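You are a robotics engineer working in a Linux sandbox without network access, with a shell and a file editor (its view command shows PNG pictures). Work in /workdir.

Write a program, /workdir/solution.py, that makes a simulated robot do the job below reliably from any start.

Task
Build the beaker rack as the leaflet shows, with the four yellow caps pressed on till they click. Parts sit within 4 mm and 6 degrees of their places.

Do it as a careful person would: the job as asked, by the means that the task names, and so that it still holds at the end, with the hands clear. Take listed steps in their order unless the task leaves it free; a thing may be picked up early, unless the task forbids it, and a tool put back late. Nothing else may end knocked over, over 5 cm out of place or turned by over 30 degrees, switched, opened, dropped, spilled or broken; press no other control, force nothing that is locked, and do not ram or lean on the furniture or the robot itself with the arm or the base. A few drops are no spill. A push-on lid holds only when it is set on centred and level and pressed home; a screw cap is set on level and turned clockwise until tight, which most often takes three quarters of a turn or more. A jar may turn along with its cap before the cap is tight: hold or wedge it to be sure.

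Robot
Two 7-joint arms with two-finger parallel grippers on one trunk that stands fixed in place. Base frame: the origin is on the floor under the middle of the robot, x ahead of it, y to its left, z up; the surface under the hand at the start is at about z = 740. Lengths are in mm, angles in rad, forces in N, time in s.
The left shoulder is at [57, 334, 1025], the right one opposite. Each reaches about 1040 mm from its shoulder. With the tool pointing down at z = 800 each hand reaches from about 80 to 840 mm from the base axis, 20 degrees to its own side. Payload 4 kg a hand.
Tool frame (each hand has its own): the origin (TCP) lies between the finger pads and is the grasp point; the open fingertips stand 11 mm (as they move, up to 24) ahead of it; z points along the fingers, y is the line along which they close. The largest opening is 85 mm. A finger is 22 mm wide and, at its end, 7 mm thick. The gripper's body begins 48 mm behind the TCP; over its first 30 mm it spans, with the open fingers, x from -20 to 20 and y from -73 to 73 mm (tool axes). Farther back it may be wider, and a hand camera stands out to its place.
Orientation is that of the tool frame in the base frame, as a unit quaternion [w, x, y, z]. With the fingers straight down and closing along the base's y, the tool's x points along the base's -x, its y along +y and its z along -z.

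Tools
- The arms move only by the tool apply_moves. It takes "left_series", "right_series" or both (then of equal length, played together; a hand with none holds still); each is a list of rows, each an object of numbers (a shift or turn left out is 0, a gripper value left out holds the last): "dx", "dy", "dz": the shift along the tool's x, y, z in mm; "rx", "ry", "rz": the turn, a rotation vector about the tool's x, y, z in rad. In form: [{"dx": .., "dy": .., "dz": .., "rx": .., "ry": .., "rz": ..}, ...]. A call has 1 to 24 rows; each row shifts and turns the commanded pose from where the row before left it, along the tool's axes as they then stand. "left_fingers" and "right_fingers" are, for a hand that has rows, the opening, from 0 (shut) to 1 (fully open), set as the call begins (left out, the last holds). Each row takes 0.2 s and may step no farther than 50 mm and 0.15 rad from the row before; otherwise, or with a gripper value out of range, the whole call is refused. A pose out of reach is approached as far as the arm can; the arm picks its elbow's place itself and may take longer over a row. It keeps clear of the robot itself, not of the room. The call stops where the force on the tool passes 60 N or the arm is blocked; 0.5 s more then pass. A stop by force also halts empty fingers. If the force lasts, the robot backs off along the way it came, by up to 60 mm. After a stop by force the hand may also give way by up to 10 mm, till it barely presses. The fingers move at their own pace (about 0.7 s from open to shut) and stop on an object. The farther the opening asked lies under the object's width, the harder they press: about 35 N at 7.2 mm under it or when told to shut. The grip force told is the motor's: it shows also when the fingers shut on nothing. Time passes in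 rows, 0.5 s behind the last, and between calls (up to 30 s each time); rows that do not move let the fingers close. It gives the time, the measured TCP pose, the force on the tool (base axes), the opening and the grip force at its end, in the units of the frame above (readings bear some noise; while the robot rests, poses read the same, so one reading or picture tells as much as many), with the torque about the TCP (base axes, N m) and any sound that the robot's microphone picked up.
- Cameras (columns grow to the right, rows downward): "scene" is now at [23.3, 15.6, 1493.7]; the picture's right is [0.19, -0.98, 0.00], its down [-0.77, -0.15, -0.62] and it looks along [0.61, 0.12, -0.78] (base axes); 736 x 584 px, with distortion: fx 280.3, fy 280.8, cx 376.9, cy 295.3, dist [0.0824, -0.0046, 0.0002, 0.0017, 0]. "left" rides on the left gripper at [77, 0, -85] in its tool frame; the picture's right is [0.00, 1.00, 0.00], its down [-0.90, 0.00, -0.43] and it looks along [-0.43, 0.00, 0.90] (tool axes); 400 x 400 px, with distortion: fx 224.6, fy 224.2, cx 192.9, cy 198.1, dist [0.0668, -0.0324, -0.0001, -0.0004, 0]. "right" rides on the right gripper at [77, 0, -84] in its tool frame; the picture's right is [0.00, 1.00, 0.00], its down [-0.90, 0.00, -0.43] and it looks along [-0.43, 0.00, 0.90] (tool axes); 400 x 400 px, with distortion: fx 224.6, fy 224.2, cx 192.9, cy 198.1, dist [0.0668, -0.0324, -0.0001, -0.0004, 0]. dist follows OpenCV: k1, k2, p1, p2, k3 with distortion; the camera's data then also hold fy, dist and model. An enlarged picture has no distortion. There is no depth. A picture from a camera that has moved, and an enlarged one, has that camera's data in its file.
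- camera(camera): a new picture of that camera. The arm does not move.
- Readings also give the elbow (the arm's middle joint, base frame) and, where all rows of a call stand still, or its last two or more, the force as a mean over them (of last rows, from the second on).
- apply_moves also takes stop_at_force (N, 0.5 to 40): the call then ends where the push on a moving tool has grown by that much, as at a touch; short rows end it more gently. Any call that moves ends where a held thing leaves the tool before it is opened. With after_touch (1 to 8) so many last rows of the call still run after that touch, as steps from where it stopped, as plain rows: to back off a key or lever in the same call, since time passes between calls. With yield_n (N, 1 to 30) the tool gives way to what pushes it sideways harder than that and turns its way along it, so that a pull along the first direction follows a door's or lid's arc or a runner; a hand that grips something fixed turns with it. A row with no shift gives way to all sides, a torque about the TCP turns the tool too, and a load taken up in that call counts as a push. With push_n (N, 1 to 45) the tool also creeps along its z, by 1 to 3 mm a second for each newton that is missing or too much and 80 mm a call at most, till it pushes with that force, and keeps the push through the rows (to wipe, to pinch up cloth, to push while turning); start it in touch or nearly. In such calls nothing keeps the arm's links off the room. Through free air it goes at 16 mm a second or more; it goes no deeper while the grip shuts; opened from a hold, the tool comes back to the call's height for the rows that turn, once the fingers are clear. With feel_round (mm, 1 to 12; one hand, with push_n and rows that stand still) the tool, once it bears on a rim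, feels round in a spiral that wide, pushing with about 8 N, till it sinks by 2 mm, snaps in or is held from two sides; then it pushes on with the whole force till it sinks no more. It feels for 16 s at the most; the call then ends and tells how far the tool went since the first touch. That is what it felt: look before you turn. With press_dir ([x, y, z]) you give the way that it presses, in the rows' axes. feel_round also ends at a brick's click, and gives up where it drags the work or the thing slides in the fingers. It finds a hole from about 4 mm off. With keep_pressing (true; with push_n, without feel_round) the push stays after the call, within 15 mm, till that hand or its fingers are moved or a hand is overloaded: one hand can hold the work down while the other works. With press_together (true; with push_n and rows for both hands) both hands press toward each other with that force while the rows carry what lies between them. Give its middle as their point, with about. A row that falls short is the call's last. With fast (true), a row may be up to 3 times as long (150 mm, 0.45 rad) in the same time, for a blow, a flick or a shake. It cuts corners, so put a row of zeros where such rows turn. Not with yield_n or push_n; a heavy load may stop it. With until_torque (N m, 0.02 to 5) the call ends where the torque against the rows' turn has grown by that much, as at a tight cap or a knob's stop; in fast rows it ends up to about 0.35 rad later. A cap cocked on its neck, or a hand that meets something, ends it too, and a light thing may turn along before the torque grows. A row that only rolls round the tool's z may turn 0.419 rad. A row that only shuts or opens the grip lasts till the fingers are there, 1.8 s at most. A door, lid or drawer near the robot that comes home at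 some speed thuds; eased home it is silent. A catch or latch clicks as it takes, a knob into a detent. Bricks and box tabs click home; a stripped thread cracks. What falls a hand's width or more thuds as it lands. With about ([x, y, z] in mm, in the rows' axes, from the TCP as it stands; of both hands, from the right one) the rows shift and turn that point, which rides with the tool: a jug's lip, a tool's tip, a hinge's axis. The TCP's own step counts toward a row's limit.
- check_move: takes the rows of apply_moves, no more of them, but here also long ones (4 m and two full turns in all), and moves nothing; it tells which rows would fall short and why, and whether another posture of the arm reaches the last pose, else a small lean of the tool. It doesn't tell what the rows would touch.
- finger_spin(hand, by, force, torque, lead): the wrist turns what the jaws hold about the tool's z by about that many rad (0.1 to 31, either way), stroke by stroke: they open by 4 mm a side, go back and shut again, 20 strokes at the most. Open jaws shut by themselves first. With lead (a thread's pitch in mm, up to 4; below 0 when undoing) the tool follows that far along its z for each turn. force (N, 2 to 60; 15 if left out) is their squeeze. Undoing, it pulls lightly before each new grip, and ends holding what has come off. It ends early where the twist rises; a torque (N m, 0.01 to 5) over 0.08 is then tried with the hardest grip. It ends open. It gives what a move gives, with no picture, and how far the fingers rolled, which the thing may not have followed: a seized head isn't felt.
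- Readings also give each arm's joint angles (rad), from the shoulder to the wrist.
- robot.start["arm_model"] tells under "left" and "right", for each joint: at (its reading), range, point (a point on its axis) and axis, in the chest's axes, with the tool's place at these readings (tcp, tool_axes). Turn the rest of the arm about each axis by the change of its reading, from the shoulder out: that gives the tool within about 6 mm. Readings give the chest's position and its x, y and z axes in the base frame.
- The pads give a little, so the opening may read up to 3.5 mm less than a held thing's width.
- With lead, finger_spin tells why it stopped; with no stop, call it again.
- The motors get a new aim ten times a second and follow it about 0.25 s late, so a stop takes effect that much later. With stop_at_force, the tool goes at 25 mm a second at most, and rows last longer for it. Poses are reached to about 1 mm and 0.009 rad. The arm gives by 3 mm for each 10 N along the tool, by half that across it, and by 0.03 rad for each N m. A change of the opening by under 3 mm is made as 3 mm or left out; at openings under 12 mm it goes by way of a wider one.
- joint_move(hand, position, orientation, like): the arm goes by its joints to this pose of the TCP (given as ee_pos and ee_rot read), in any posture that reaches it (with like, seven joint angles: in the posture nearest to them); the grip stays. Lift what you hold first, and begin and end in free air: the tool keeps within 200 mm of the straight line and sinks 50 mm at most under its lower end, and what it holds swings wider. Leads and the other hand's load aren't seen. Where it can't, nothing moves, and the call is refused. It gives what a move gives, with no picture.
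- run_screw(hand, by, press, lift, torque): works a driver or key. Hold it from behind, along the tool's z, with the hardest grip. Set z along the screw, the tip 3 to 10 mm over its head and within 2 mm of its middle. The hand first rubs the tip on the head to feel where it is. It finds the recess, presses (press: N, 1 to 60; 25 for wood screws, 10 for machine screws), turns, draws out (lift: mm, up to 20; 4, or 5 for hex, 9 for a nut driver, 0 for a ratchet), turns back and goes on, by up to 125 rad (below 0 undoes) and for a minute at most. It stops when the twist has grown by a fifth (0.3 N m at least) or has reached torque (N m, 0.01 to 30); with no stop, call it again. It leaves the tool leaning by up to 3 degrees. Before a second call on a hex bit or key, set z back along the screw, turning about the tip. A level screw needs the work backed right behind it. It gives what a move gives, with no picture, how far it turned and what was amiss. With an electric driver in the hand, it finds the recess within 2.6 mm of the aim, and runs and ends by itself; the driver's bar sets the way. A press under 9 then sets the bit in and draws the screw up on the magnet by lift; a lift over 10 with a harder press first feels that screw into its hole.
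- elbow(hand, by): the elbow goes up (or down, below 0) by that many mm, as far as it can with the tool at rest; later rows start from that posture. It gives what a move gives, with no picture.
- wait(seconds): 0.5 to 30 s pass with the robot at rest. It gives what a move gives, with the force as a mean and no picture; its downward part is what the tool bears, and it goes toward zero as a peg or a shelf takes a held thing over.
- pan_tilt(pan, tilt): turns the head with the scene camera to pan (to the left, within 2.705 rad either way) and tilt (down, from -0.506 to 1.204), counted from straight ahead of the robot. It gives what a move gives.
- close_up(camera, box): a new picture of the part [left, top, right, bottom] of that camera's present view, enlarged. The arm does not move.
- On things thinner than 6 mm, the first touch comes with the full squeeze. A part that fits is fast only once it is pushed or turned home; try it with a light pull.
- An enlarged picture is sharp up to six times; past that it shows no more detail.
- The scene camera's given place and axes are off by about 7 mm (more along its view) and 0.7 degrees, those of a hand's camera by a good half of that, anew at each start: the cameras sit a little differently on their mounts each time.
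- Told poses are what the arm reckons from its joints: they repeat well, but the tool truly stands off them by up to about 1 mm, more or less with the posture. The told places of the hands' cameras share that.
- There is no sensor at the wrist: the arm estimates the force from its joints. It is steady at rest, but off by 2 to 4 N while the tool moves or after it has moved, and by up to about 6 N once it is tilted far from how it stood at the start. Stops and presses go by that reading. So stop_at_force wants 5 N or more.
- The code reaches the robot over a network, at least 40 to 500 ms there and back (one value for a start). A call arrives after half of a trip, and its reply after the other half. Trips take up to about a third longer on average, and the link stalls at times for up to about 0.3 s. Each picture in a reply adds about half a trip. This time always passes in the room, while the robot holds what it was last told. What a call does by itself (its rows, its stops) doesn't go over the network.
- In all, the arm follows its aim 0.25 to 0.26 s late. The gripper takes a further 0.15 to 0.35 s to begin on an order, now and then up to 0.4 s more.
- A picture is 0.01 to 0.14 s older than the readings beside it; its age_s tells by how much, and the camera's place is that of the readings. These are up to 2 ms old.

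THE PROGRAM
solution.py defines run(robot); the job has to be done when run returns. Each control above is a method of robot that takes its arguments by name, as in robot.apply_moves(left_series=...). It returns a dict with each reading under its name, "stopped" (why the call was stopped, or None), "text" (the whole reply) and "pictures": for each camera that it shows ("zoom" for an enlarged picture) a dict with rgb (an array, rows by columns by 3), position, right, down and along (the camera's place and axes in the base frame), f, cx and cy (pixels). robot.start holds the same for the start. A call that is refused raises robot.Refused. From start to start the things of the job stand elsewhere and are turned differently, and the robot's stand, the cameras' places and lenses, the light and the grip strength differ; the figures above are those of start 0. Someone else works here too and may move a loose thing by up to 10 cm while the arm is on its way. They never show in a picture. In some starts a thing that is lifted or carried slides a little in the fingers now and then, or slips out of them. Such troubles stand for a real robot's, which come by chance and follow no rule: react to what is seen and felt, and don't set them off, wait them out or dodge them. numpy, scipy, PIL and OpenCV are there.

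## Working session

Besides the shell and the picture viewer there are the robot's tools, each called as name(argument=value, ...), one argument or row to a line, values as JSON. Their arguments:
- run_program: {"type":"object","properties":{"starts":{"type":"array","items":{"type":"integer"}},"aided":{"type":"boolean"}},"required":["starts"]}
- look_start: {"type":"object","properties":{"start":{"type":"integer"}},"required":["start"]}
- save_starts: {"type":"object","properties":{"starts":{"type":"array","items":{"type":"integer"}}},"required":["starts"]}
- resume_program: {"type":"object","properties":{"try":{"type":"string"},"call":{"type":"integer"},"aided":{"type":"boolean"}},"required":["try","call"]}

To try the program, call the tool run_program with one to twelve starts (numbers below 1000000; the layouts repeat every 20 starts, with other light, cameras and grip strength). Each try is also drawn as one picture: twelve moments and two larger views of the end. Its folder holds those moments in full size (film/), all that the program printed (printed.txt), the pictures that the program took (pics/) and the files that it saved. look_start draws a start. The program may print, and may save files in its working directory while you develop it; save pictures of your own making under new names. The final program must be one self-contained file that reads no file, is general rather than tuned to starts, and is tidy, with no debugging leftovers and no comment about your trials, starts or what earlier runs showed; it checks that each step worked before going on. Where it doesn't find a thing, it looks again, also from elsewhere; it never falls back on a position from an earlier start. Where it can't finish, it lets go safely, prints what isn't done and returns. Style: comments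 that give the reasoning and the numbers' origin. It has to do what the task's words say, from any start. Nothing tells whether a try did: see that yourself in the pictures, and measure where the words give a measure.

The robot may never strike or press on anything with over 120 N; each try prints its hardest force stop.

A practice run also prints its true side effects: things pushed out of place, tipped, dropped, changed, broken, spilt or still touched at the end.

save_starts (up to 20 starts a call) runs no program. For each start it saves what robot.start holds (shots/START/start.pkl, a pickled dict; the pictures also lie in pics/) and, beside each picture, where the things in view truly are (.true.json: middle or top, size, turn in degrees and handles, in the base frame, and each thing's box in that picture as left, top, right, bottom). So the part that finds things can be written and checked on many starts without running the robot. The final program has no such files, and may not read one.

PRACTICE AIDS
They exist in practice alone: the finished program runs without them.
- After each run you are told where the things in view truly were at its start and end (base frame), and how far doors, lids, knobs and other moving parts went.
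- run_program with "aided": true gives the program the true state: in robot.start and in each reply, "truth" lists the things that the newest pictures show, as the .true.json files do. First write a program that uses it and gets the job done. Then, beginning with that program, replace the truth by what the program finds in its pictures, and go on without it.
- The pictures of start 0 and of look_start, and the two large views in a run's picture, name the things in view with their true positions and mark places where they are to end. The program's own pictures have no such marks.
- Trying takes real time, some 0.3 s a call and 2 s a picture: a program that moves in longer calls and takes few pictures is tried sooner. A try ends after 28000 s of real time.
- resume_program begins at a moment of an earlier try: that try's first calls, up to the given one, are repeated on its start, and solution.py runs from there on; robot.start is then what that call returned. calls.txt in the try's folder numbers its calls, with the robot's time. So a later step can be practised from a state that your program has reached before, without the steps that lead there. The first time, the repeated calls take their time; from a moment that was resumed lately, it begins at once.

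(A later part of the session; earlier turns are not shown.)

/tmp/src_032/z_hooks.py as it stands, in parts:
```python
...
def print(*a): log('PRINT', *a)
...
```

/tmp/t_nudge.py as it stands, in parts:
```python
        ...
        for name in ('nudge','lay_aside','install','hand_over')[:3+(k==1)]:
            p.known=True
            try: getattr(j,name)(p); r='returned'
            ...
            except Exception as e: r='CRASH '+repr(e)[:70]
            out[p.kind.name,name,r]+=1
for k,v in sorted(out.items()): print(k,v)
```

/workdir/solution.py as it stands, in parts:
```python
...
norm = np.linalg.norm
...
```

```bash
cd /workdir/dev && sed -i 's/^            p.known=True/            p.known=True; t0=time.time()/; s/^            out\[p.kind.name,name,r\]+=1/            out[p.kind.name,name,r]+=1\n            if time.time()-t0>10 or "CRASH" in r: print(trial,p.kind.name,name,r,round(time.time()-t0),flush=True)/' /tmp/t_nudge.py && cmp sol.py ../solution.py; time timeout 500 python /tmp/t_nudge.py 5
```

```text
0 post lay_aside Trouble 15
0 cap lay_aside Trouble 13
1 post lay_aside Trouble 14
1 cap lay_aside Trouble 11
2 post lay_aside Trouble 15
2 post install Trouble 17
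3 post lay_aside Trouble 14
3 post install Trouble 20
4 post lay_aside Trouble 14
4 cap lay_aside Trouble 11
('cap', 'install', 'Trouble') 5
('cap', 'lay_aside', 'Trouble') 5
('cap', 'nudge', 'Trouble') 5
('grey divider', 'hand_over', 'Trouble') 5
('grey divider', 'install', 'Trouble') 5
('grey divider', 'lay_aside', 'Trouble') 2
('grey divider', 'lay_aside', 'returned') 3
('grey divider', 'nudge', 'Trouble') 5
('post', 'install', 'Trouble') 5
('post', 'lay_aside', 'Trouble') 5
('post', 'nudge', 'Trouble') 5
('top frame', 'install', 'Trouble') 5
('top frame', 'lay_aside', 'Trouble') 2
('top frame', 'lay_aside', 'returned') 3
('top frame', 'nudge', 'Trouble') 5
real	3m17.291s
user	6m24.142s
sys	0m0.098s
```

run_program(
  starts=[60,61,62,63,64,65,66,67,68,69],
  aided=false,
)

```text
start 60: the program ran to its end; ended at 539 s after 328 calls; force stops 0; side effects: none; picture: runs/036_start60/film.png
truly, at the start (base frame, mm): rack base middle [462.0, 51.0, 760.0], turned -89.0 degrees; lower divider middle [434.0, -153.0, 772.0], turned 3.0 degrees; upper divider middle [438.0, -255.0, 772.0], turned 3.0 degrees; lower divider middle [435.0, -187.0, 772.0], turned 3.0 degrees; upper divider middle [440.0, -289.0, 772.0], turned 3.0 degrees; lower divider middle [437.0, -221.0, 772.0], turned 3.0 degrees; upper divider middle [442.0, -323.0, 772.0], turned 3.0 degrees; top frame middle [465.0, 348.0, 754.0], turned -93.0 degrees; corner post middle [503.0, 413.0, 792.0], turned -93.0 degrees; corner post middle [501.0, 369.0, 792.0], turned -93.0 degrees; corner post middle [499.0, 325.0, 792.0], turned -93.0 degrees; corner post middle [497.0, 281.0, 792.0], turned -93.0 degrees; post cap middle [433.0, 416.0, 752.0], turned 87.0 degrees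; post cap middle [431.0, 372.0, 752.0], turned 87.0 degrees; post cap middle [429.0, 328.0, 752.0], turned 87.0 degrees; post cap middle [427.0, 284.0, 752.0], turned 87.0 degrees
truly, at the end (base frame, mm): rack base middle [463.0, 51.0, 760.0], turned -89.0 degrees; lower divider middle [520.0, 51.0, 773.0], turned 91.0 degrees; upper divider middle [462.0, 108.0, 773.0], turned 0.0 degrees; lower divider middle [463.0, 51.0, 773.0], turned 91.0 degrees; upper divider middle [463.0, 50.0, 773.0], turned 0.0 degrees; lower divider middle [406.0, 50.0, 773.0], turned 91.0 degrees; upper divider middle [464.0, -7.0, 773.0], turned 1.0 degrees; top frame middle [463.0, 51.0, 835.0], turned -90.0 degrees; corner post middle [572.0, -56.0, 808.0], turned -93.0 degrees; corner post middle [356.0, -58.0, 808.0], turned -108.0 degrees; corner post middle [570.0, 160.0, 808.0], turned -78.0 degrees; corner post middle [354.0, 158.0, 808.0], turned -146.0 degrees; post cap middle [572.0, -56.0, 854.0], turned 12.0 degrees; post cap middle [356.0, -58.0, 854.0], turned 43.0 degrees; post cap middle [570.0, 160.0, 854.0], turned 90.0 degrees; post cap middle [354.0, 158.0, 854.0], turned 29.0 degrees
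cap: the fingers missed it
The rack is built.

start 61: the program ran to its end; ended at 549 s after 300 calls; force stops 0; side effects: none; picture: runs/036_start61/film.png
truly, at the start (base frame, mm): rack base middle [470.0, -66.0, 760.0], turned -87.0 degrees; lower divider middle [450.0, -251.0, 772.0], turned 2.0 degrees; upper divider middle [453.0, -353.0, 772.0], turned 2.0 degrees; lower divider middle [451.0, -285.0, 772.0], turned 2.0 degrees; upper divider middle [455.0, -387.0, 772.0], turned 2.0 degrees; lower divider middle [452.0, -319.0, 772.0], turned 2.0 degrees; upper divider middle [456.0, -421.0, 772.0], turned 2.0 degrees; top frame middle [459.0, 246.0, 754.0], turned -83.0 degrees; corner post middle [486.0, 316.0, 792.0], turned -83.0 degrees; corner post middle [491.0, 272.0, 792.0], turned -83.0 degrees; corner post middle [496.0, 229.0, 792.0], turned -83.0 degrees; corner post middle [501.0, 185.0, 792.0], turned -83.0 degrees; post cap middle [416.0, 308.0, 752.0], turned 97.0 degrees; post cap middle [421.0, 264.0, 752.0], turned 97.0 degrees; post cap middle [426.0, 221.0, 752.0], turned 97.0 degrees; post cap middle [431.0, 177.0, 752.0], turned 97.0 degrees
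truly, at the end (base frame, mm): rack base middle [469.0, -66.0, 760.0], turned -87.0 degrees; lower divider middle [526.0, -63.0, 773.0], turned 93.0 degrees; upper divider middle [467.0, -8.0, 773.0], turned 3.0 degrees; lower divider middle [469.0, -66.0, 773.0], turned 93.0 degrees; upper divider middle [469.0, -66.0, 773.0], turned 3.0 degrees; lower divider middle [412.0, -68.0, 773.0], turned 93.0 degrees; upper divider middle [473.0, -122.0, 773.0], turned 3.0 degrees; top frame middle [470.0, -67.0, 835.0], turned -87.0 degrees; corner post middle [583.0, -169.0, 808.0], turned -99.0 degrees; corner post middle [367.0, -179.0, 808.0], turned -114.0 degrees; corner post middle [572.0, 47.0, 808.0], turned -82.0 degrees; corner post middle [357.0, 36.0, 808.0], turned -113.0 degrees; post cap middle [583.0, -169.0, 854.0], turned 94.0 degrees; post cap middle [367.0, -179.0, 854.0], turned 66.0 degrees; post cap middle [572.0, 47.0, 854.0], turned 83.0 degrees; post cap middle [357.0, 36.0, 854.0], turned 81.0 degrees
The rack is built.

start 62: the program ran to its end; ended at 502 s after 298 calls; force stops 0; side effects: none; picture: runs/036_start62/film.png
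truly, at the start (base frame, mm): rack base middle [597.0, 63.0, 760.0], turned -89.0 degrees; lower divider middle [535.0, -150.0, 772.0], turned 3.0 degrees; upper divider middle [541.0, -252.0, 772.0], turned 3.0 degrees; lower divider middle [537.0, -184.0, 772.0], turned 3.0 degrees; upper divider middle [543.0, -286.0, 772.0], turned 3.0 degrees; lower divider middle [539.0, -218.0, 772.0], turned 3.0 degrees; upper divider middle [545.0, -320.0, 772.0], turned 3.0 degrees; top frame middle [570.0, 360.0, 754.0], turned -90.0 degrees; corner post middle [606.0, 426.0, 792.0], turned -90.0 degrees; corner post middle [606.0, 382.0, 792.0], turned -90.0 degrees; corner post middle [605.0, 338.0, 792.0], turned -90.0 degrees; corner post middle [605.0, 294.0, 792.0], turned -90.0 degrees; post cap middle [536.0, 426.0, 752.0], turned 90.0 degrees; post cap middle [536.0, 382.0, 752.0], turned 90.0 degrees; post cap middle [535.0, 338.0, 752.0], turned 90.0 degrees; post cap middle [535.0, 294.0, 752.0], turned 90.0 degrees
truly, at the end (base frame, mm): rack base middle [597.0, 63.0, 760.0], turned -89.0 degrees; lower divider middle [655.0, 64.0, 773.0], turned 91.0 degrees; upper divider middle [597.0, 119.0, 773.0], turned 1.0 degrees; lower divider middle [598.0, 63.0, 773.0], turned 91.0 degrees; upper divider middle [597.0, 63.0, 773.0], turned 1.0 degrees; lower divider middle [541.0, 62.0, 773.0], turned 91.0 degrees; upper divider middle [599.0, 6.0, 773.0], turned 1.0 degrees; top frame middle [597.0, 63.0, 835.0], turned -89.0 degrees; corner post middle [707.0, -44.0, 808.0], turned -88.0 degrees; corner post middle [491.0, -47.0, 808.0], turned -90.0 degrees; corner post middle [704.0, 172.0, 808.0], turned -75.0 degrees; corner post middle [488.0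, 170.0, 808.0], turned -106.0 degrees; post cap middle [707.0, -44.0, 854.0], turned 103.0 degrees; post cap middle [491.0, -47.0, 854.0], turned 89.0 degrees; post cap middle [704.0, 172.0, 854.0], turned 104.0 degrees; post cap middle [488.0, 170.0, 854.0], turned 75.0 degrees
The rack is built.

start 63: the program ran to its end; ended at 572 s after 333 calls; force stops 0; side effects: none; picture: runs/036_start63/film.png
truly, at the start (base frame, mm): rack base middle [574.0, 1.0, 760.0], turned -91.0 degrees; lower divider middle [575.0, -188.0, 772.0], turned -10.0 degrees; upper divider middle [558.0, -289.0, 772.0], turned -10.0 degrees; lower divider middle [569.0, -222.0, 772.0], turned -10.0 degrees; upper divider middle [552.0, -322.0, 772.0], turned -10.0 degrees; lower divider middle [564.0, -255.0, 772.0], turned -10.0 degrees; upper divider middle [546.0, -356.0, 772.0], turned -10.0 degrees; top frame middle [566.0, 294.0, 754.0], turned -94.0 degrees; corner post middle [605.0, 357.0, 792.0], turned -94.0 degrees; corner post middle [602.0, 313.0, 792.0], turned -94.0 degrees; corner post middle [599.0, 269.0, 792.0], turned -94.0 degrees; corner post middle [596.0, 226.0, 792.0], turned -94.0 degrees; post cap middle [536.0, 362.0, 752.0], turned 86.0 degrees; post cap middle [532.0, 318.0, 752.0], turned 86.0 degrees; post cap middle [529.0, 275.0, 752.0], turned 86.0 degrees; post cap middle [526.0, 231.0, 752.0], turned 86.0 degrees
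truly, at the end (base frame, mm): rack base middle [574.0, 1.0, 760.0], turned -90.0 degrees; lower divider middle [631.0, 1.0, 773.0], turned 89.0 degrees; upper divider middle [575.0, 58.0, 773.0], turned 0.0 degrees; lower divider middle [575.0, 1.0, 773.0], turned 90.0 degrees; upper divider middle [575.0, 1.0, 773.0], turned 0.0 degrees; lower divider middle [517.0, 1.0, 773.0], turned 90.0 degrees; upper divider middle [574.0, -56.0, 773.0], turned 0.0 degrees; top frame middle [575.0, 1.0, 835.0], turned -90.0 degrees; corner post middle [682.0, -107.0, 808.0], turned -93.0 degrees; corner post middle [466.0, -106.0, 808.0], turned -102.0 degrees; corner post middle [684.0, 108.0, 808.0], turned -79.0 degrees; corner post middle [467.0, 109.0, 808.0], turned -109.0 degrees; post cap middle [682.0, -107.0, 854.0], turned 73.0 degrees; post cap middle [466.0, -106.0, 854.0], turned 49.0 degrees; post cap middle [684.0, 108.0, 854.0], turned 116.0 degrees; post cap middle [467.0, 109.0, 854.0], turned 69.0 degrees
cap: it has slipped out
The rack is built.

start 64: the program ran to its end; ended at 588 s after 303 calls; force stops 0; side effects: none; picture: runs/036_start64/film.png
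truly, at the start (base frame, mm): rack base middle [506.0, -53.0, 760.0], turned -90.0 degrees; lower divider middle [531.0, -245.0, 772.0], turned -2.0 degrees; upper divider middle [528.0, -347.0, 772.0], turned -2.0 degrees; lower divider middle [530.0, -279.0, 772.0], turned -2.0 degrees; upper divider middle [527.0, -381.0, 772.0], turned -2.0 degrees; lower divider middle [529.0, -313.0, 772.0], turned -2.0 degrees; upper divider middle [526.0, -415.0, 772.0], turned -2.0 degrees; top frame middle [522.0, 251.0, 754.0], turned -88.0 degrees; corner post middle [555.0, 318.0, 792.0], turned -88.0 degrees; corner post middle [556.0, 274.0, 792.0], turned -88.0 degrees; corner post middle [557.0, 230.0, 792.0], turned -88.0 degrees; corner post middle [559.0, 186.0, 792.0], turned -88.0 degrees; post cap middle [485.0, 315.0, 752.0], turned 92.0 degrees; post cap middle [486.0, 272.0, 752.0], turned 92.0 degrees; post cap middle [487.0, 228.0, 752.0], turned 92.0 degrees; post cap middle [489.0, 184.0, 752.0], turned 92.0 degrees
truly, at the end (base frame, mm): rack base middle [506.0, -53.0, 760.0], turned -91.0 degrees; lower divider middle [563.0, -54.0, 773.0], turned 89.0 degrees; upper divider middle [507.0, 4.0, 773.0], turned -1.0 degrees; lower divider middle [506.0, -53.0, 773.0], turned 89.0 degrees; upper divider middle [506.0, -53.0, 773.0], turned 0.0 degrees; lower divider middle [449.0, -53.0, 773.0], turned 89.0 degrees; upper divider middle [506.0, -111.0, 773.0], turned -1.0 degrees; top frame middle [507.0, -54.0, 835.0], turned -90.0 degrees; corner post middle [614.0, -162.0, 808.0], turned -103.0 degrees; corner post middle [398.0, -160.0, 808.0], turned -103.0 degrees; corner post middle [616.0, 54.0, 808.0], turned -89.0 degrees; corner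 post middle [400.0, 56.0, 808.0], turned -103.0 degrees; post cap middle [614.0, -162.0, 854.0], turned 76.0 degrees; post cap middle [398.0, -160.0, 854.0], turned 50.0 degrees; post cap middle [616.0, 54.0, 854.0], turned 105.0 degrees; post cap middle [400.0, 55.0, 854.0], turned 62.0 degrees
The rack is built.

start 65: the program ran to its end; ended at 749 s after 385 calls; force stops 0; side effects: none; picture: runs/036_start65/film.png
truly, at the start (base frame, mm): rack base middle [564.0, -108.0, 760.0], turned 1.0 degrees; lower divider middle [590.0, -309.0, 772.0], turned -10.0 degrees; upper divider middle [573.0, -410.0, 772.0], turned -10.0 degrees; lower divider middle [584.0, -343.0, 772.0], turned -10.0 degrees; upper divider middle [567.0, -443.0, 772.0], turned -10.0 degrees; lower divider middle [578.0, -376.0, 772.0], turned -10.0 degrees; upper divider middle [561.0, -477.0, 772.0], turned -10.0 degrees; top frame middle [560.0, 200.0, 754.0], turned -90.0 degrees; corner post middle [595.0, 266.0, 792.0], turned -90.0 degrees; corner post middle [595.0, 222.0, 792.0], turned -90.0 degrees; corner post middle [595.0, 178.0, 792.0], turned -90.0 degrees; corner post middle [595.0, 134.0, 792.0], turned -90.0 degrees; post cap middle [525.0, 266.0, 752.0], turned 90.0 degrees; post cap middle [525.0, 222.0, 752.0], turned 90.0 degrees; post cap middle [525.0, 178.0, 752.0], turned 90.0 degrees; post cap middle [525.0, 134.0, 752.0], turned 90.0 degrees
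truly, at the end (base frame, mm): rack base middle [564.0, -109.0, 760.0], turned 1.0 degrees; lower divider middle [621.0, -107.0, 773.0], turned 92.0 degrees; upper divider middle [562.0, -51.0, 773.0], turned 2.0 degrees; lower divider middle [564.0, -109.0, 773.0], turned 92.0 degrees; upper divider middle [563.0, -109.0, 773.0], turned 2.0 degrees; lower divider middle [507.0, -110.0, 773.0], turned -88.0 degrees; upper divider middle [566.0, -166.0, 773.0], turned 1.0 degrees; top frame middle [565.0, -109.0, 835.0], turned -88.0 degrees; corner post middle [675.0, -214.0, 808.0], turned -77.0 degrees; corner post middle [459.0, -220.0, 808.0], turned -123.0 degrees; corner post middle [670.0, 2.0, 808.0], turned -90.0 degrees; corner post middle [454.0, -4.0, 808.0], turned -105.0 degrees; post cap middle [675.0, -214.0, 854.0], turned 63.0 degrees; post cap middle [459.0, -220.0, 854.0], turned 48.0 degrees; post cap middle [670.0, 2.0, 854.0], turned 102.0 degrees; post cap middle [454.0, -4.0, 854.0], turned 75.0 degrees
grey divider: it has slipped out
cap: the fingers missed it
The rack is built.

start 66: the program ran to its end; ended at 860 s after 422 calls; force stops 0; side effects: none; picture: runs/036_start66/film.png
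truly, at the start (base frame, mm): rack base middle [482.0, 43.0, 760.0], turned 91.0 degrees; lower divider middle [441.0, -161.0, 772.0], turned 8.0 degrees; upper divider middle [456.0, -262.0, 772.0], turned 8.0 degrees; lower divider middle [446.0, -195.0, 772.0], turned 8.0 degrees; upper divider middle [460.0, -296.0, 772.0], turned 8.0 degrees; lower divider middle [451.0, -228.0, 772.0], turned 8.0 degrees; upper divider middle [465.0, -329.0, 772.0], turned 8.0 degrees; top frame middle [467.0, 359.0, 754.0], turned -88.0 degrees; corner post middle [500.0, 426.0, 792.0], turned -88.0 degrees; corner post middle [502.0, 382.0, 792.0], turned -88.0 degrees; corner post middle [503.0, 338.0, 792.0], turned -88.0 degrees; corner post middle [504.0, 294.0, 792.0], turned -88.0 degrees; post cap middle [430.0, 424.0, 752.0], turned 92.0 degrees; post cap middle [432.0, 380.0, 752.0], turned 92.0 degrees; post cap middle [433.0, 336.0, 752.0], turned 92.0 degrees; post cap middle [435.0, 292.0, 752.0], turned 92.0 degrees
truly, at the end (base frame, mm): rack base middle [483.0, 44.0, 760.0], turned 91.0 degrees; lower divider middle [540.0, 44.0, 773.0], turned 91.0 degrees; upper divider middle [483.0, 101.0, 773.0], turned 1.0 degrees; lower divider middle [483.0, 44.0, 773.0], turned 91.0 degrees; upper divider middle [483.0, 44.0, 773.0], turned 1.0 degrees; lower divider middle [426.0, 43.0, 773.0], turned 91.0 degrees; upper divider middle [485.0, -13.0, 773.0], turned 1.0 degrees; top frame middle [484.0, 43.0, 835.0], turned -89.0 degrees; corner post middle [593.0, -63.0, 808.0], turned -88.0 degrees; corner post middle [377.0, -66.0, 808.0], turned -103.0 degrees; corner post middle [590.0, 153.0, 808.0], turned -73.0 degrees; corner post middle [374.0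, 150.0, 808.0], turned -133.0 degrees; post cap middle [593.0, -63.0, 854.0], turned 17.0 degrees; post cap middle [377.0, -66.0, 854.0], turned 47.0 degrees; post cap middle [590.0, 153.0, 854.0], turned 11.0 degrees; post cap middle [374.0, 150.0, 854.0], turned 17.0 degrees
cap: it has slipped out
The rack is built.

start 67: the program ran to its end; ended at 510 s after 304 calls; force stops 0; side effects: none; picture: runs/036_start67/film.png
truly, at the start (base frame, mm): rack base middle [622.0, 48.0, 760.0], turned -94.0 degrees; lower divider middle [629.0, -158.0, 772.0], turned -6.0 degrees; upper divider middle [619.0, -260.0, 772.0], turned -6.0 degrees; lower divider middle [626.0, -192.0, 772.0], turned -6.0 degrees; upper divider middle [616.0, -293.0, 772.0], turned -6.0 degrees; lower divider middle [622.0, -226.0, 772.0], turned -6.0 degrees; upper divider middle [612.0, -327.0, 772.0], turned -6.0 degrees; top frame middle [612.0, 356.0, 754.0], turned -84.0 degrees; corner post middle [641.0, 425.0, 792.0], turned -84.0 degrees; corner post middle [645.0, 381.0, 792.0], turned -84.0 degrees; corner post middle [649.0, 337.0, 792.0], turned -84.0 degrees; corner post middle [654.0, 294.0, 792.0], turned -84.0 degrees; post cap middle [571.0, 418.0, 752.0], turned 96.0 degrees; post cap middle [575.0, 374.0, 752.0], turned 96.0 degrees; post cap middle [580.0, 331.0, 752.0], turned 96.0 degrees; post cap middle [584.0, 287.0, 752.0], turned 96.0 degrees
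truly, at the end (base frame, mm): rack base middle [623.0, 48.0, 760.0], turned -94.0 degrees; lower divider middle [680.0, 45.0, 773.0], turned 86.0 degrees; upper divider middle [627.0, 105.0, 773.0], turned -4.0 degrees; lower divider middle [623.0, 49.0, 773.0], turned 86.0 degrees; upper divider middle [624.0, 48.0, 773.0], turned -4.0 degrees; lower divider middle [566.0, 52.0, 773.0], turned 86.0 degrees; upper divider middle [620.0, -9.0, 773.0], turned -3.0 degrees; top frame middle [624.0, 47.0, 835.0], turned -94.0 degrees; corner post middle [724.0, -66.0, 808.0], turned -84.0 degrees; corner post middle [508.0, -53.0, 808.0], turned -99.0 degrees; corner post middle [738.0, 149.0, 808.0], turned -68.0 degrees; corner post middle [523.0, 163.0, 808.0], turned -104.0 degrees; post cap middle [724.0, -66.0, 854.0], turned 85.0 degrees; post cap middle [508.0, -53.0, 854.0], turned 68.0 degrees; post cap middle [738.0, 149.0, 854.0], turned 112.0 degrees; post cap middle [523.0, 163.0, 854.0], turned 81.0 degrees
The rack is built.

start 68: the program ran to its end; ended at 516 s after 300 calls; force stops 0; side effects: none; picture: runs/036_start68/film.png
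truly, at the start (base frame, mm): rack base middle [546.0, 36.0, 760.0], turned -96.0 degrees; lower divider middle [511.0, -158.0, 772.0], turned -7.0 degrees; upper divider middle [498.0, -259.0, 772.0], turned -7.0 degrees; lower divider middle [507.0, -192.0, 772.0], turned -7.0 degrees; upper divider middle [494.0, -293.0, 772.0], turned -7.0 degrees; lower divider middle [502.0, -225.0, 772.0], turned -7.0 degrees; upper divider middle [490.0, -327.0, 772.0], turned -7.0 degrees; top frame middle [517.0, 349.0, 754.0], turned -97.0 degrees; corner post middle [560.0, 410.0, 792.0], turned -97.0 degrees; corner post middle [554.0, 367.0, 792.0], turned -97.0 degrees; corner post middle [548.0, 323.0, 792.0], turned -97.0 degrees; corner post middle [543.0, 279.0, 792.0], turned -97.0 degrees; post cap middle [490.0, 419.0, 752.0], turned 83.0 degrees; post cap middle [485.0, 376.0, 752.0], turned 83.0 degrees; post cap middle [479.0, 332.0, 752.0], turned 83.0 degrees; post cap middle [473.0, 288.0, 752.0], turned 83.0 degrees
truly, at the end (base frame, mm): rack base middle [547.0, 36.0, 760.0], turned -96.0 degrees; lower divider middle [604.0, 31.0, 773.0], turned 84.0 degrees; upper divider middle [553.0, 93.0, 773.0], turned -5.0 degrees; lower divider middle [548.0, 36.0, 773.0], turned 84.0 degrees; upper divider middle [547.0, 37.0, 773.0], turned -6.0 degrees; lower divider middle [491.0, 42.0, 773.0], turned 84.0 degrees; upper divider middle [542.0, -20.0, 773.0], turned -6.0 degrees; top frame middle [548.0, 36.0, 835.0], turned -96.0 degrees; corner post middle [644.0, -82.0, 808.0], turned -97.0 degrees; corner post middle [429.0, -61.0, 808.0], turned -98.0 degrees; corner post middle [665.0, 133.0, 808.0], turned -52.0 degrees; corner post middle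 [450.0, 154.0, 808.0], turned -112.0 degrees; post cap middle [644.0, -82.0, 854.0], turned 7.0 degrees; post cap middle [429.0, -61.0, 854.0], turned 7.0 degrees; post cap middle [665.0, 133.0, 854.0], turned 98.0 degrees; post cap middle [450.0, 154.0, 854.0], turned 67.0 degrees
The rack is built.

start 69: the program ran to its end; ended at 497 s after 310 calls; force stops 0; side effects: none; picture: runs/036_start69/film.png
truly, at the start (base frame, mm): rack base middle [532.0, -113.0, 760.0], turned -86.0 degrees; lower divider middle [544.0, -306.0, 772.0], turned 1.0 degrees; upper divider middle [546.0, -408.0, 772.0], turned 1.0 degrees; lower divider middle [545.0, -340.0, 772.0], turned 1.0 degrees; upper divider middle [546.0, -442.0, 772.0], turned 1.0 degrees; lower divider middle [545.0, -374.0, 772.0], turned 1.0 degrees; upper divider middle [546.0, -476.0, 772.0], turned 1.0 degrees; top frame middle [509.0, 199.0, 754.0], turned -86.0 degrees; corner post middle [540.0, 267.0, 792.0], turned -86.0 degrees; corner post middle [543.0, 223.0, 792.0], turned -86.0 degrees; corner post middle [546.0, 179.0, 792.0], turned -86.0 degrees; corner post middle [548.0, 135.0, 792.0], turned -86.0 degrees; post cap middle [470.0, 263.0, 752.0], turned 94.0 degrees; post cap middle [473.0, 219.0, 752.0], turned 94.0 degrees; post cap middle [476.0, 175.0, 752.0], turned 94.0 degrees; post cap middle [479.0, 131.0, 752.0], turned 94.0 degrees
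truly, at the end (base frame, mm): rack base middle [532.0, -113.0, 760.0], turned -86.0 degrees; lower divider middle [589.0, -108.0, 773.0], turned 95.0 degrees; upper divider middle [527.0, -56.0, 773.0], turned 5.0 degrees; lower divider middle [533.0, -113.0, 773.0], turned 95.0 degrees; upper divider middle [532.0, -112.0, 773.0], turned 4.0 degrees; lower divider middle [476.0, -117.0, 773.0], turned 95.0 degrees; upper divider middle [538.0, -169.0, 773.0], turned 5.0 degrees; top frame middle [533.0, -113.0, 835.0], turned -86.0 degrees; corner post middle [648.0, -213.0, 808.0], turned -89.0 degrees; corner post middle [433.0, -229.0, 808.0], turned -94.0 degrees; corner post middle [632.0, 3.0, 808.0], turned -86.0 degrees; corner post middle [417.0, -14.0, 808.0], turned -117.0 degrees; post cap middle [648.0, -213.0, 854.0], turned 96.0 degrees; post cap middle [433.0, -229.0, 854.0], turned 68.0 degrees; post cap middle [632.0, 3.0, 854.0], turned 79.0 degrees; post cap middle [417.0, -14.0, 854.0], turned 79.0 degrees
The rack is built.
```

```bash
cd /workdir && cmp solution.py runs/036_start69/solution.py && echo same file && python - <<'E'
import numpy as np
# base x,y,turn | grey,blue,grey,blue,grey,blue (x,y,turn) | frame | caps on posts (x,y)
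D={60:"463 51 -89 520 51 91 462 108 0 463 51 91 463 50 0 406 50 91 464 -7 1 463 51 -90 572 -56 356 -58 570 160 354 158",
61:"469 -66 -87 526 -63 93 467 -8 3 469 -66 93 469 -66 3 412 -68 93 473 -122 3 470 -67 -87 583 -169 367 -179 572 47 357 36",
62:"597 63 -89 655 64 91 597 119 1 598 63 91 597 63 1 541 62 91 599 6 1 597 63 -89 707 -44 491 -47 704 172 488 170",
63:"574 1 -90 631 1 89 575 58 0 575 1 90 575 1 0 517 1 90 574 -56 0 575 1 -90 682 -107 466 -106 684 108 467 109",
64:"506 -53 -91 563 -54 89 507 4 -1 506 -53 89 506 -53 0 449 -53 89 506 -111 -1 507 -54 -90 614 -162 398 -160 616 54 400 55",
65:"564 -109 1 621 -107 92 562 -51 2 564 -109 92 563 -109 2 507 -110 -88 566 -166 1 565 -109 -88 675 -214 459 -220 670 2 454 -4",
66:"483 44 91 540 44 91 483 101 1 483 44 91 483 44 1 426 43 91 485 -13 1 484 43 -89 593 -63 377 -66 590 153 374 150",
67:"623 48 -94 680 45 86 627 105 -4 623 49 86 624 48 -4 566 52 86 620 -9 -3 624 47 -94 724 -66 508 -53 738 149 523 163",
68:"547 36 -96 604 31 84 553 93 -5 548 36 84 547 37 -6 491 42 84 542 -20 -6 548 36 -96 644 -82 429 -61 665 133 450 154",
69:"532 -113 -86 589 -108 95 527 -56 5 533 -113 95 532 -112 4 476 -117 95 538 -169 5 533 -113 -86 648 -213 433 -229 632 3 417 -14"}
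seats=np.array([(57,0),(0,57),(0,0),(0,0),(-57,0),(0,-57),(0,0),(108,-108),(-108,-108),(108,108),(-108,108)])
for s,t in D.items():
    v=np.array(t.split(),float); b=v[:3]; P=v[3:24].reshape(7,3); C=v[24:].reshape(4,2)
    a=np.radians((b[2]+45)%90-45); R=np.array([[np.cos(a),-np.sin(a)],[np.sin(a),np.cos(a)]])
    e=np.linalg.norm((np.vstack([P[:,:2],C])-b[:2])@R-seats,axis=1)
    print(s,'max off %.1f mm, %d deg'%(e.max(),abs((P[:,2]-b[2]+45)%90-45).max()))
E
cd runs; python - <<'E'
import glob
from PIL import Image,ImageDraw
def sheet(d):
    L=[l.split() for l in open(d+'/calls.txt')]
    jm=[int(l[0]) for l in L if 'joint_move' in l][2:-2]
    cu=[(int(l[0]),l[1]) for l in L if 'close_up' in l]
    P=sorted(glob.glob(d+'/pics/*_zoom.png')); print(d,jm)
    out=[]
    for j in jm[::2]:
        k=sum(c<j for c,t in cu)
        out.append([(f'{d[-2:]} #{cu[i][0]}',P[i]) for i in (k-1,k+3,k+4,k+5,k+6,k+7,k+8)])
    return out
rows=sum([sheet('036_start%d'%s) for s in (60,63,65,66)],[])
W=190
im=Image.new('RGB',(7*W,len(rows)*W))
for r,row in enumerate(rows):
    for c,(t,p) in enumerate(row):
        a=Image.open(p).convert('RGB').resize((W,W)); ImageDraw.Draw(a).text((2,2),t,fill=(255,0,0)); im.paste(a,(c*W,r*W))
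im.save('/tmp/sheet2.png')
E
```

```text
same file
60 max off 1.3 mm, 1 deg
61 max off 1.5 mm, 0 deg
62 max off 1.4 mm, 0 deg
63 max off 2.2 mm, 1 deg
64 max off 2.1 mm, 1 deg
65 max off 1.6 mm, 1 deg
66 max off 1.4 mm, 0 deg
67 max off 1.5 mm, 1 deg
68 max off 1.2 mm, 1 deg
69 max off 2.2 mm, 1 deg
036_start60 [279, 283]
036_start63 [262, 267]
036_start65 [68, 73, 314, 318]
036_start66 [270, 274]
```

View /tmp/sheet2.png

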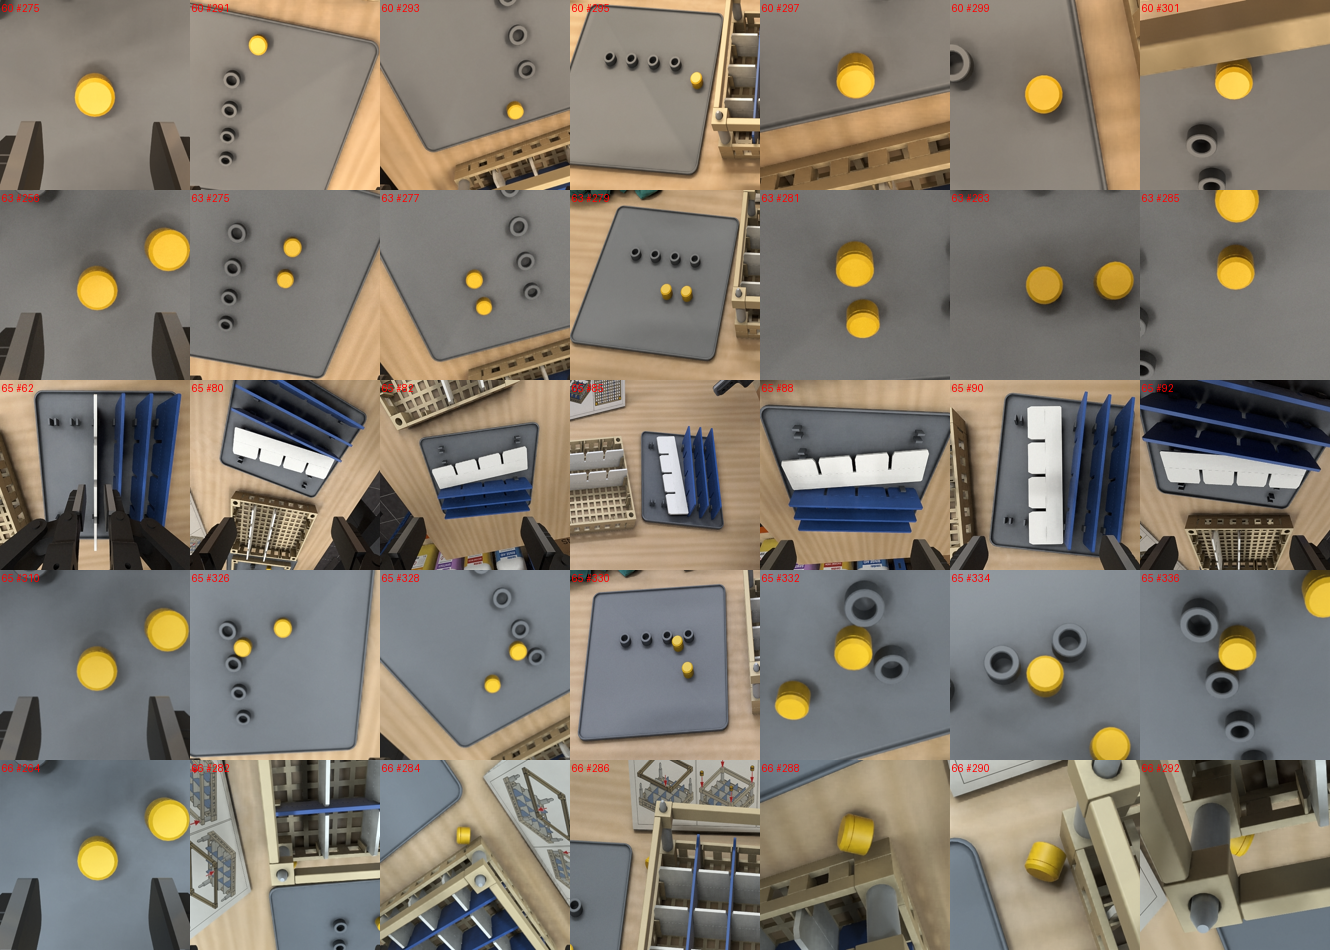

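View /workdir/runs/036_start66/film.png

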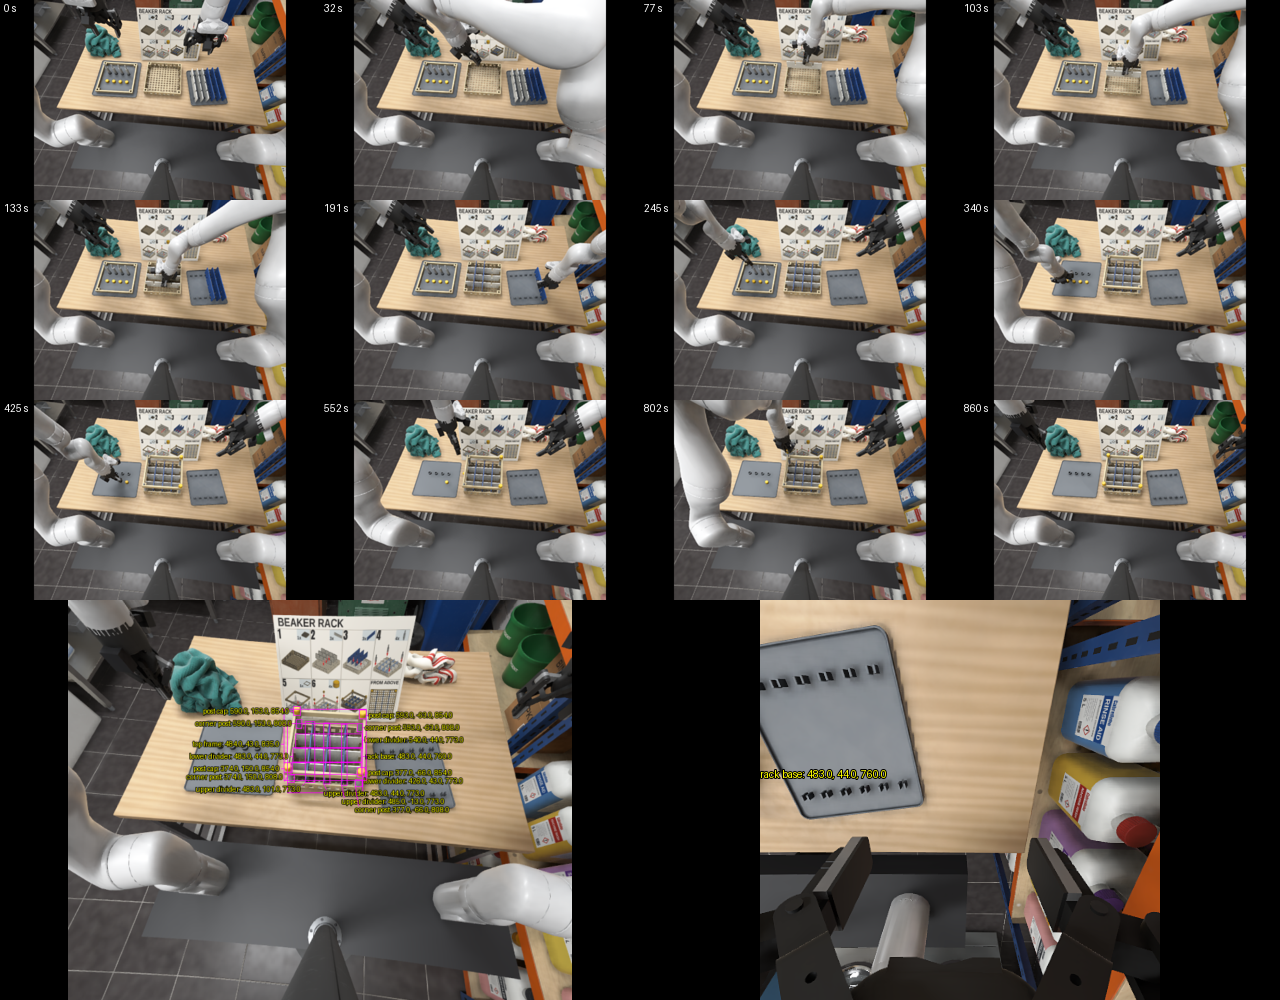

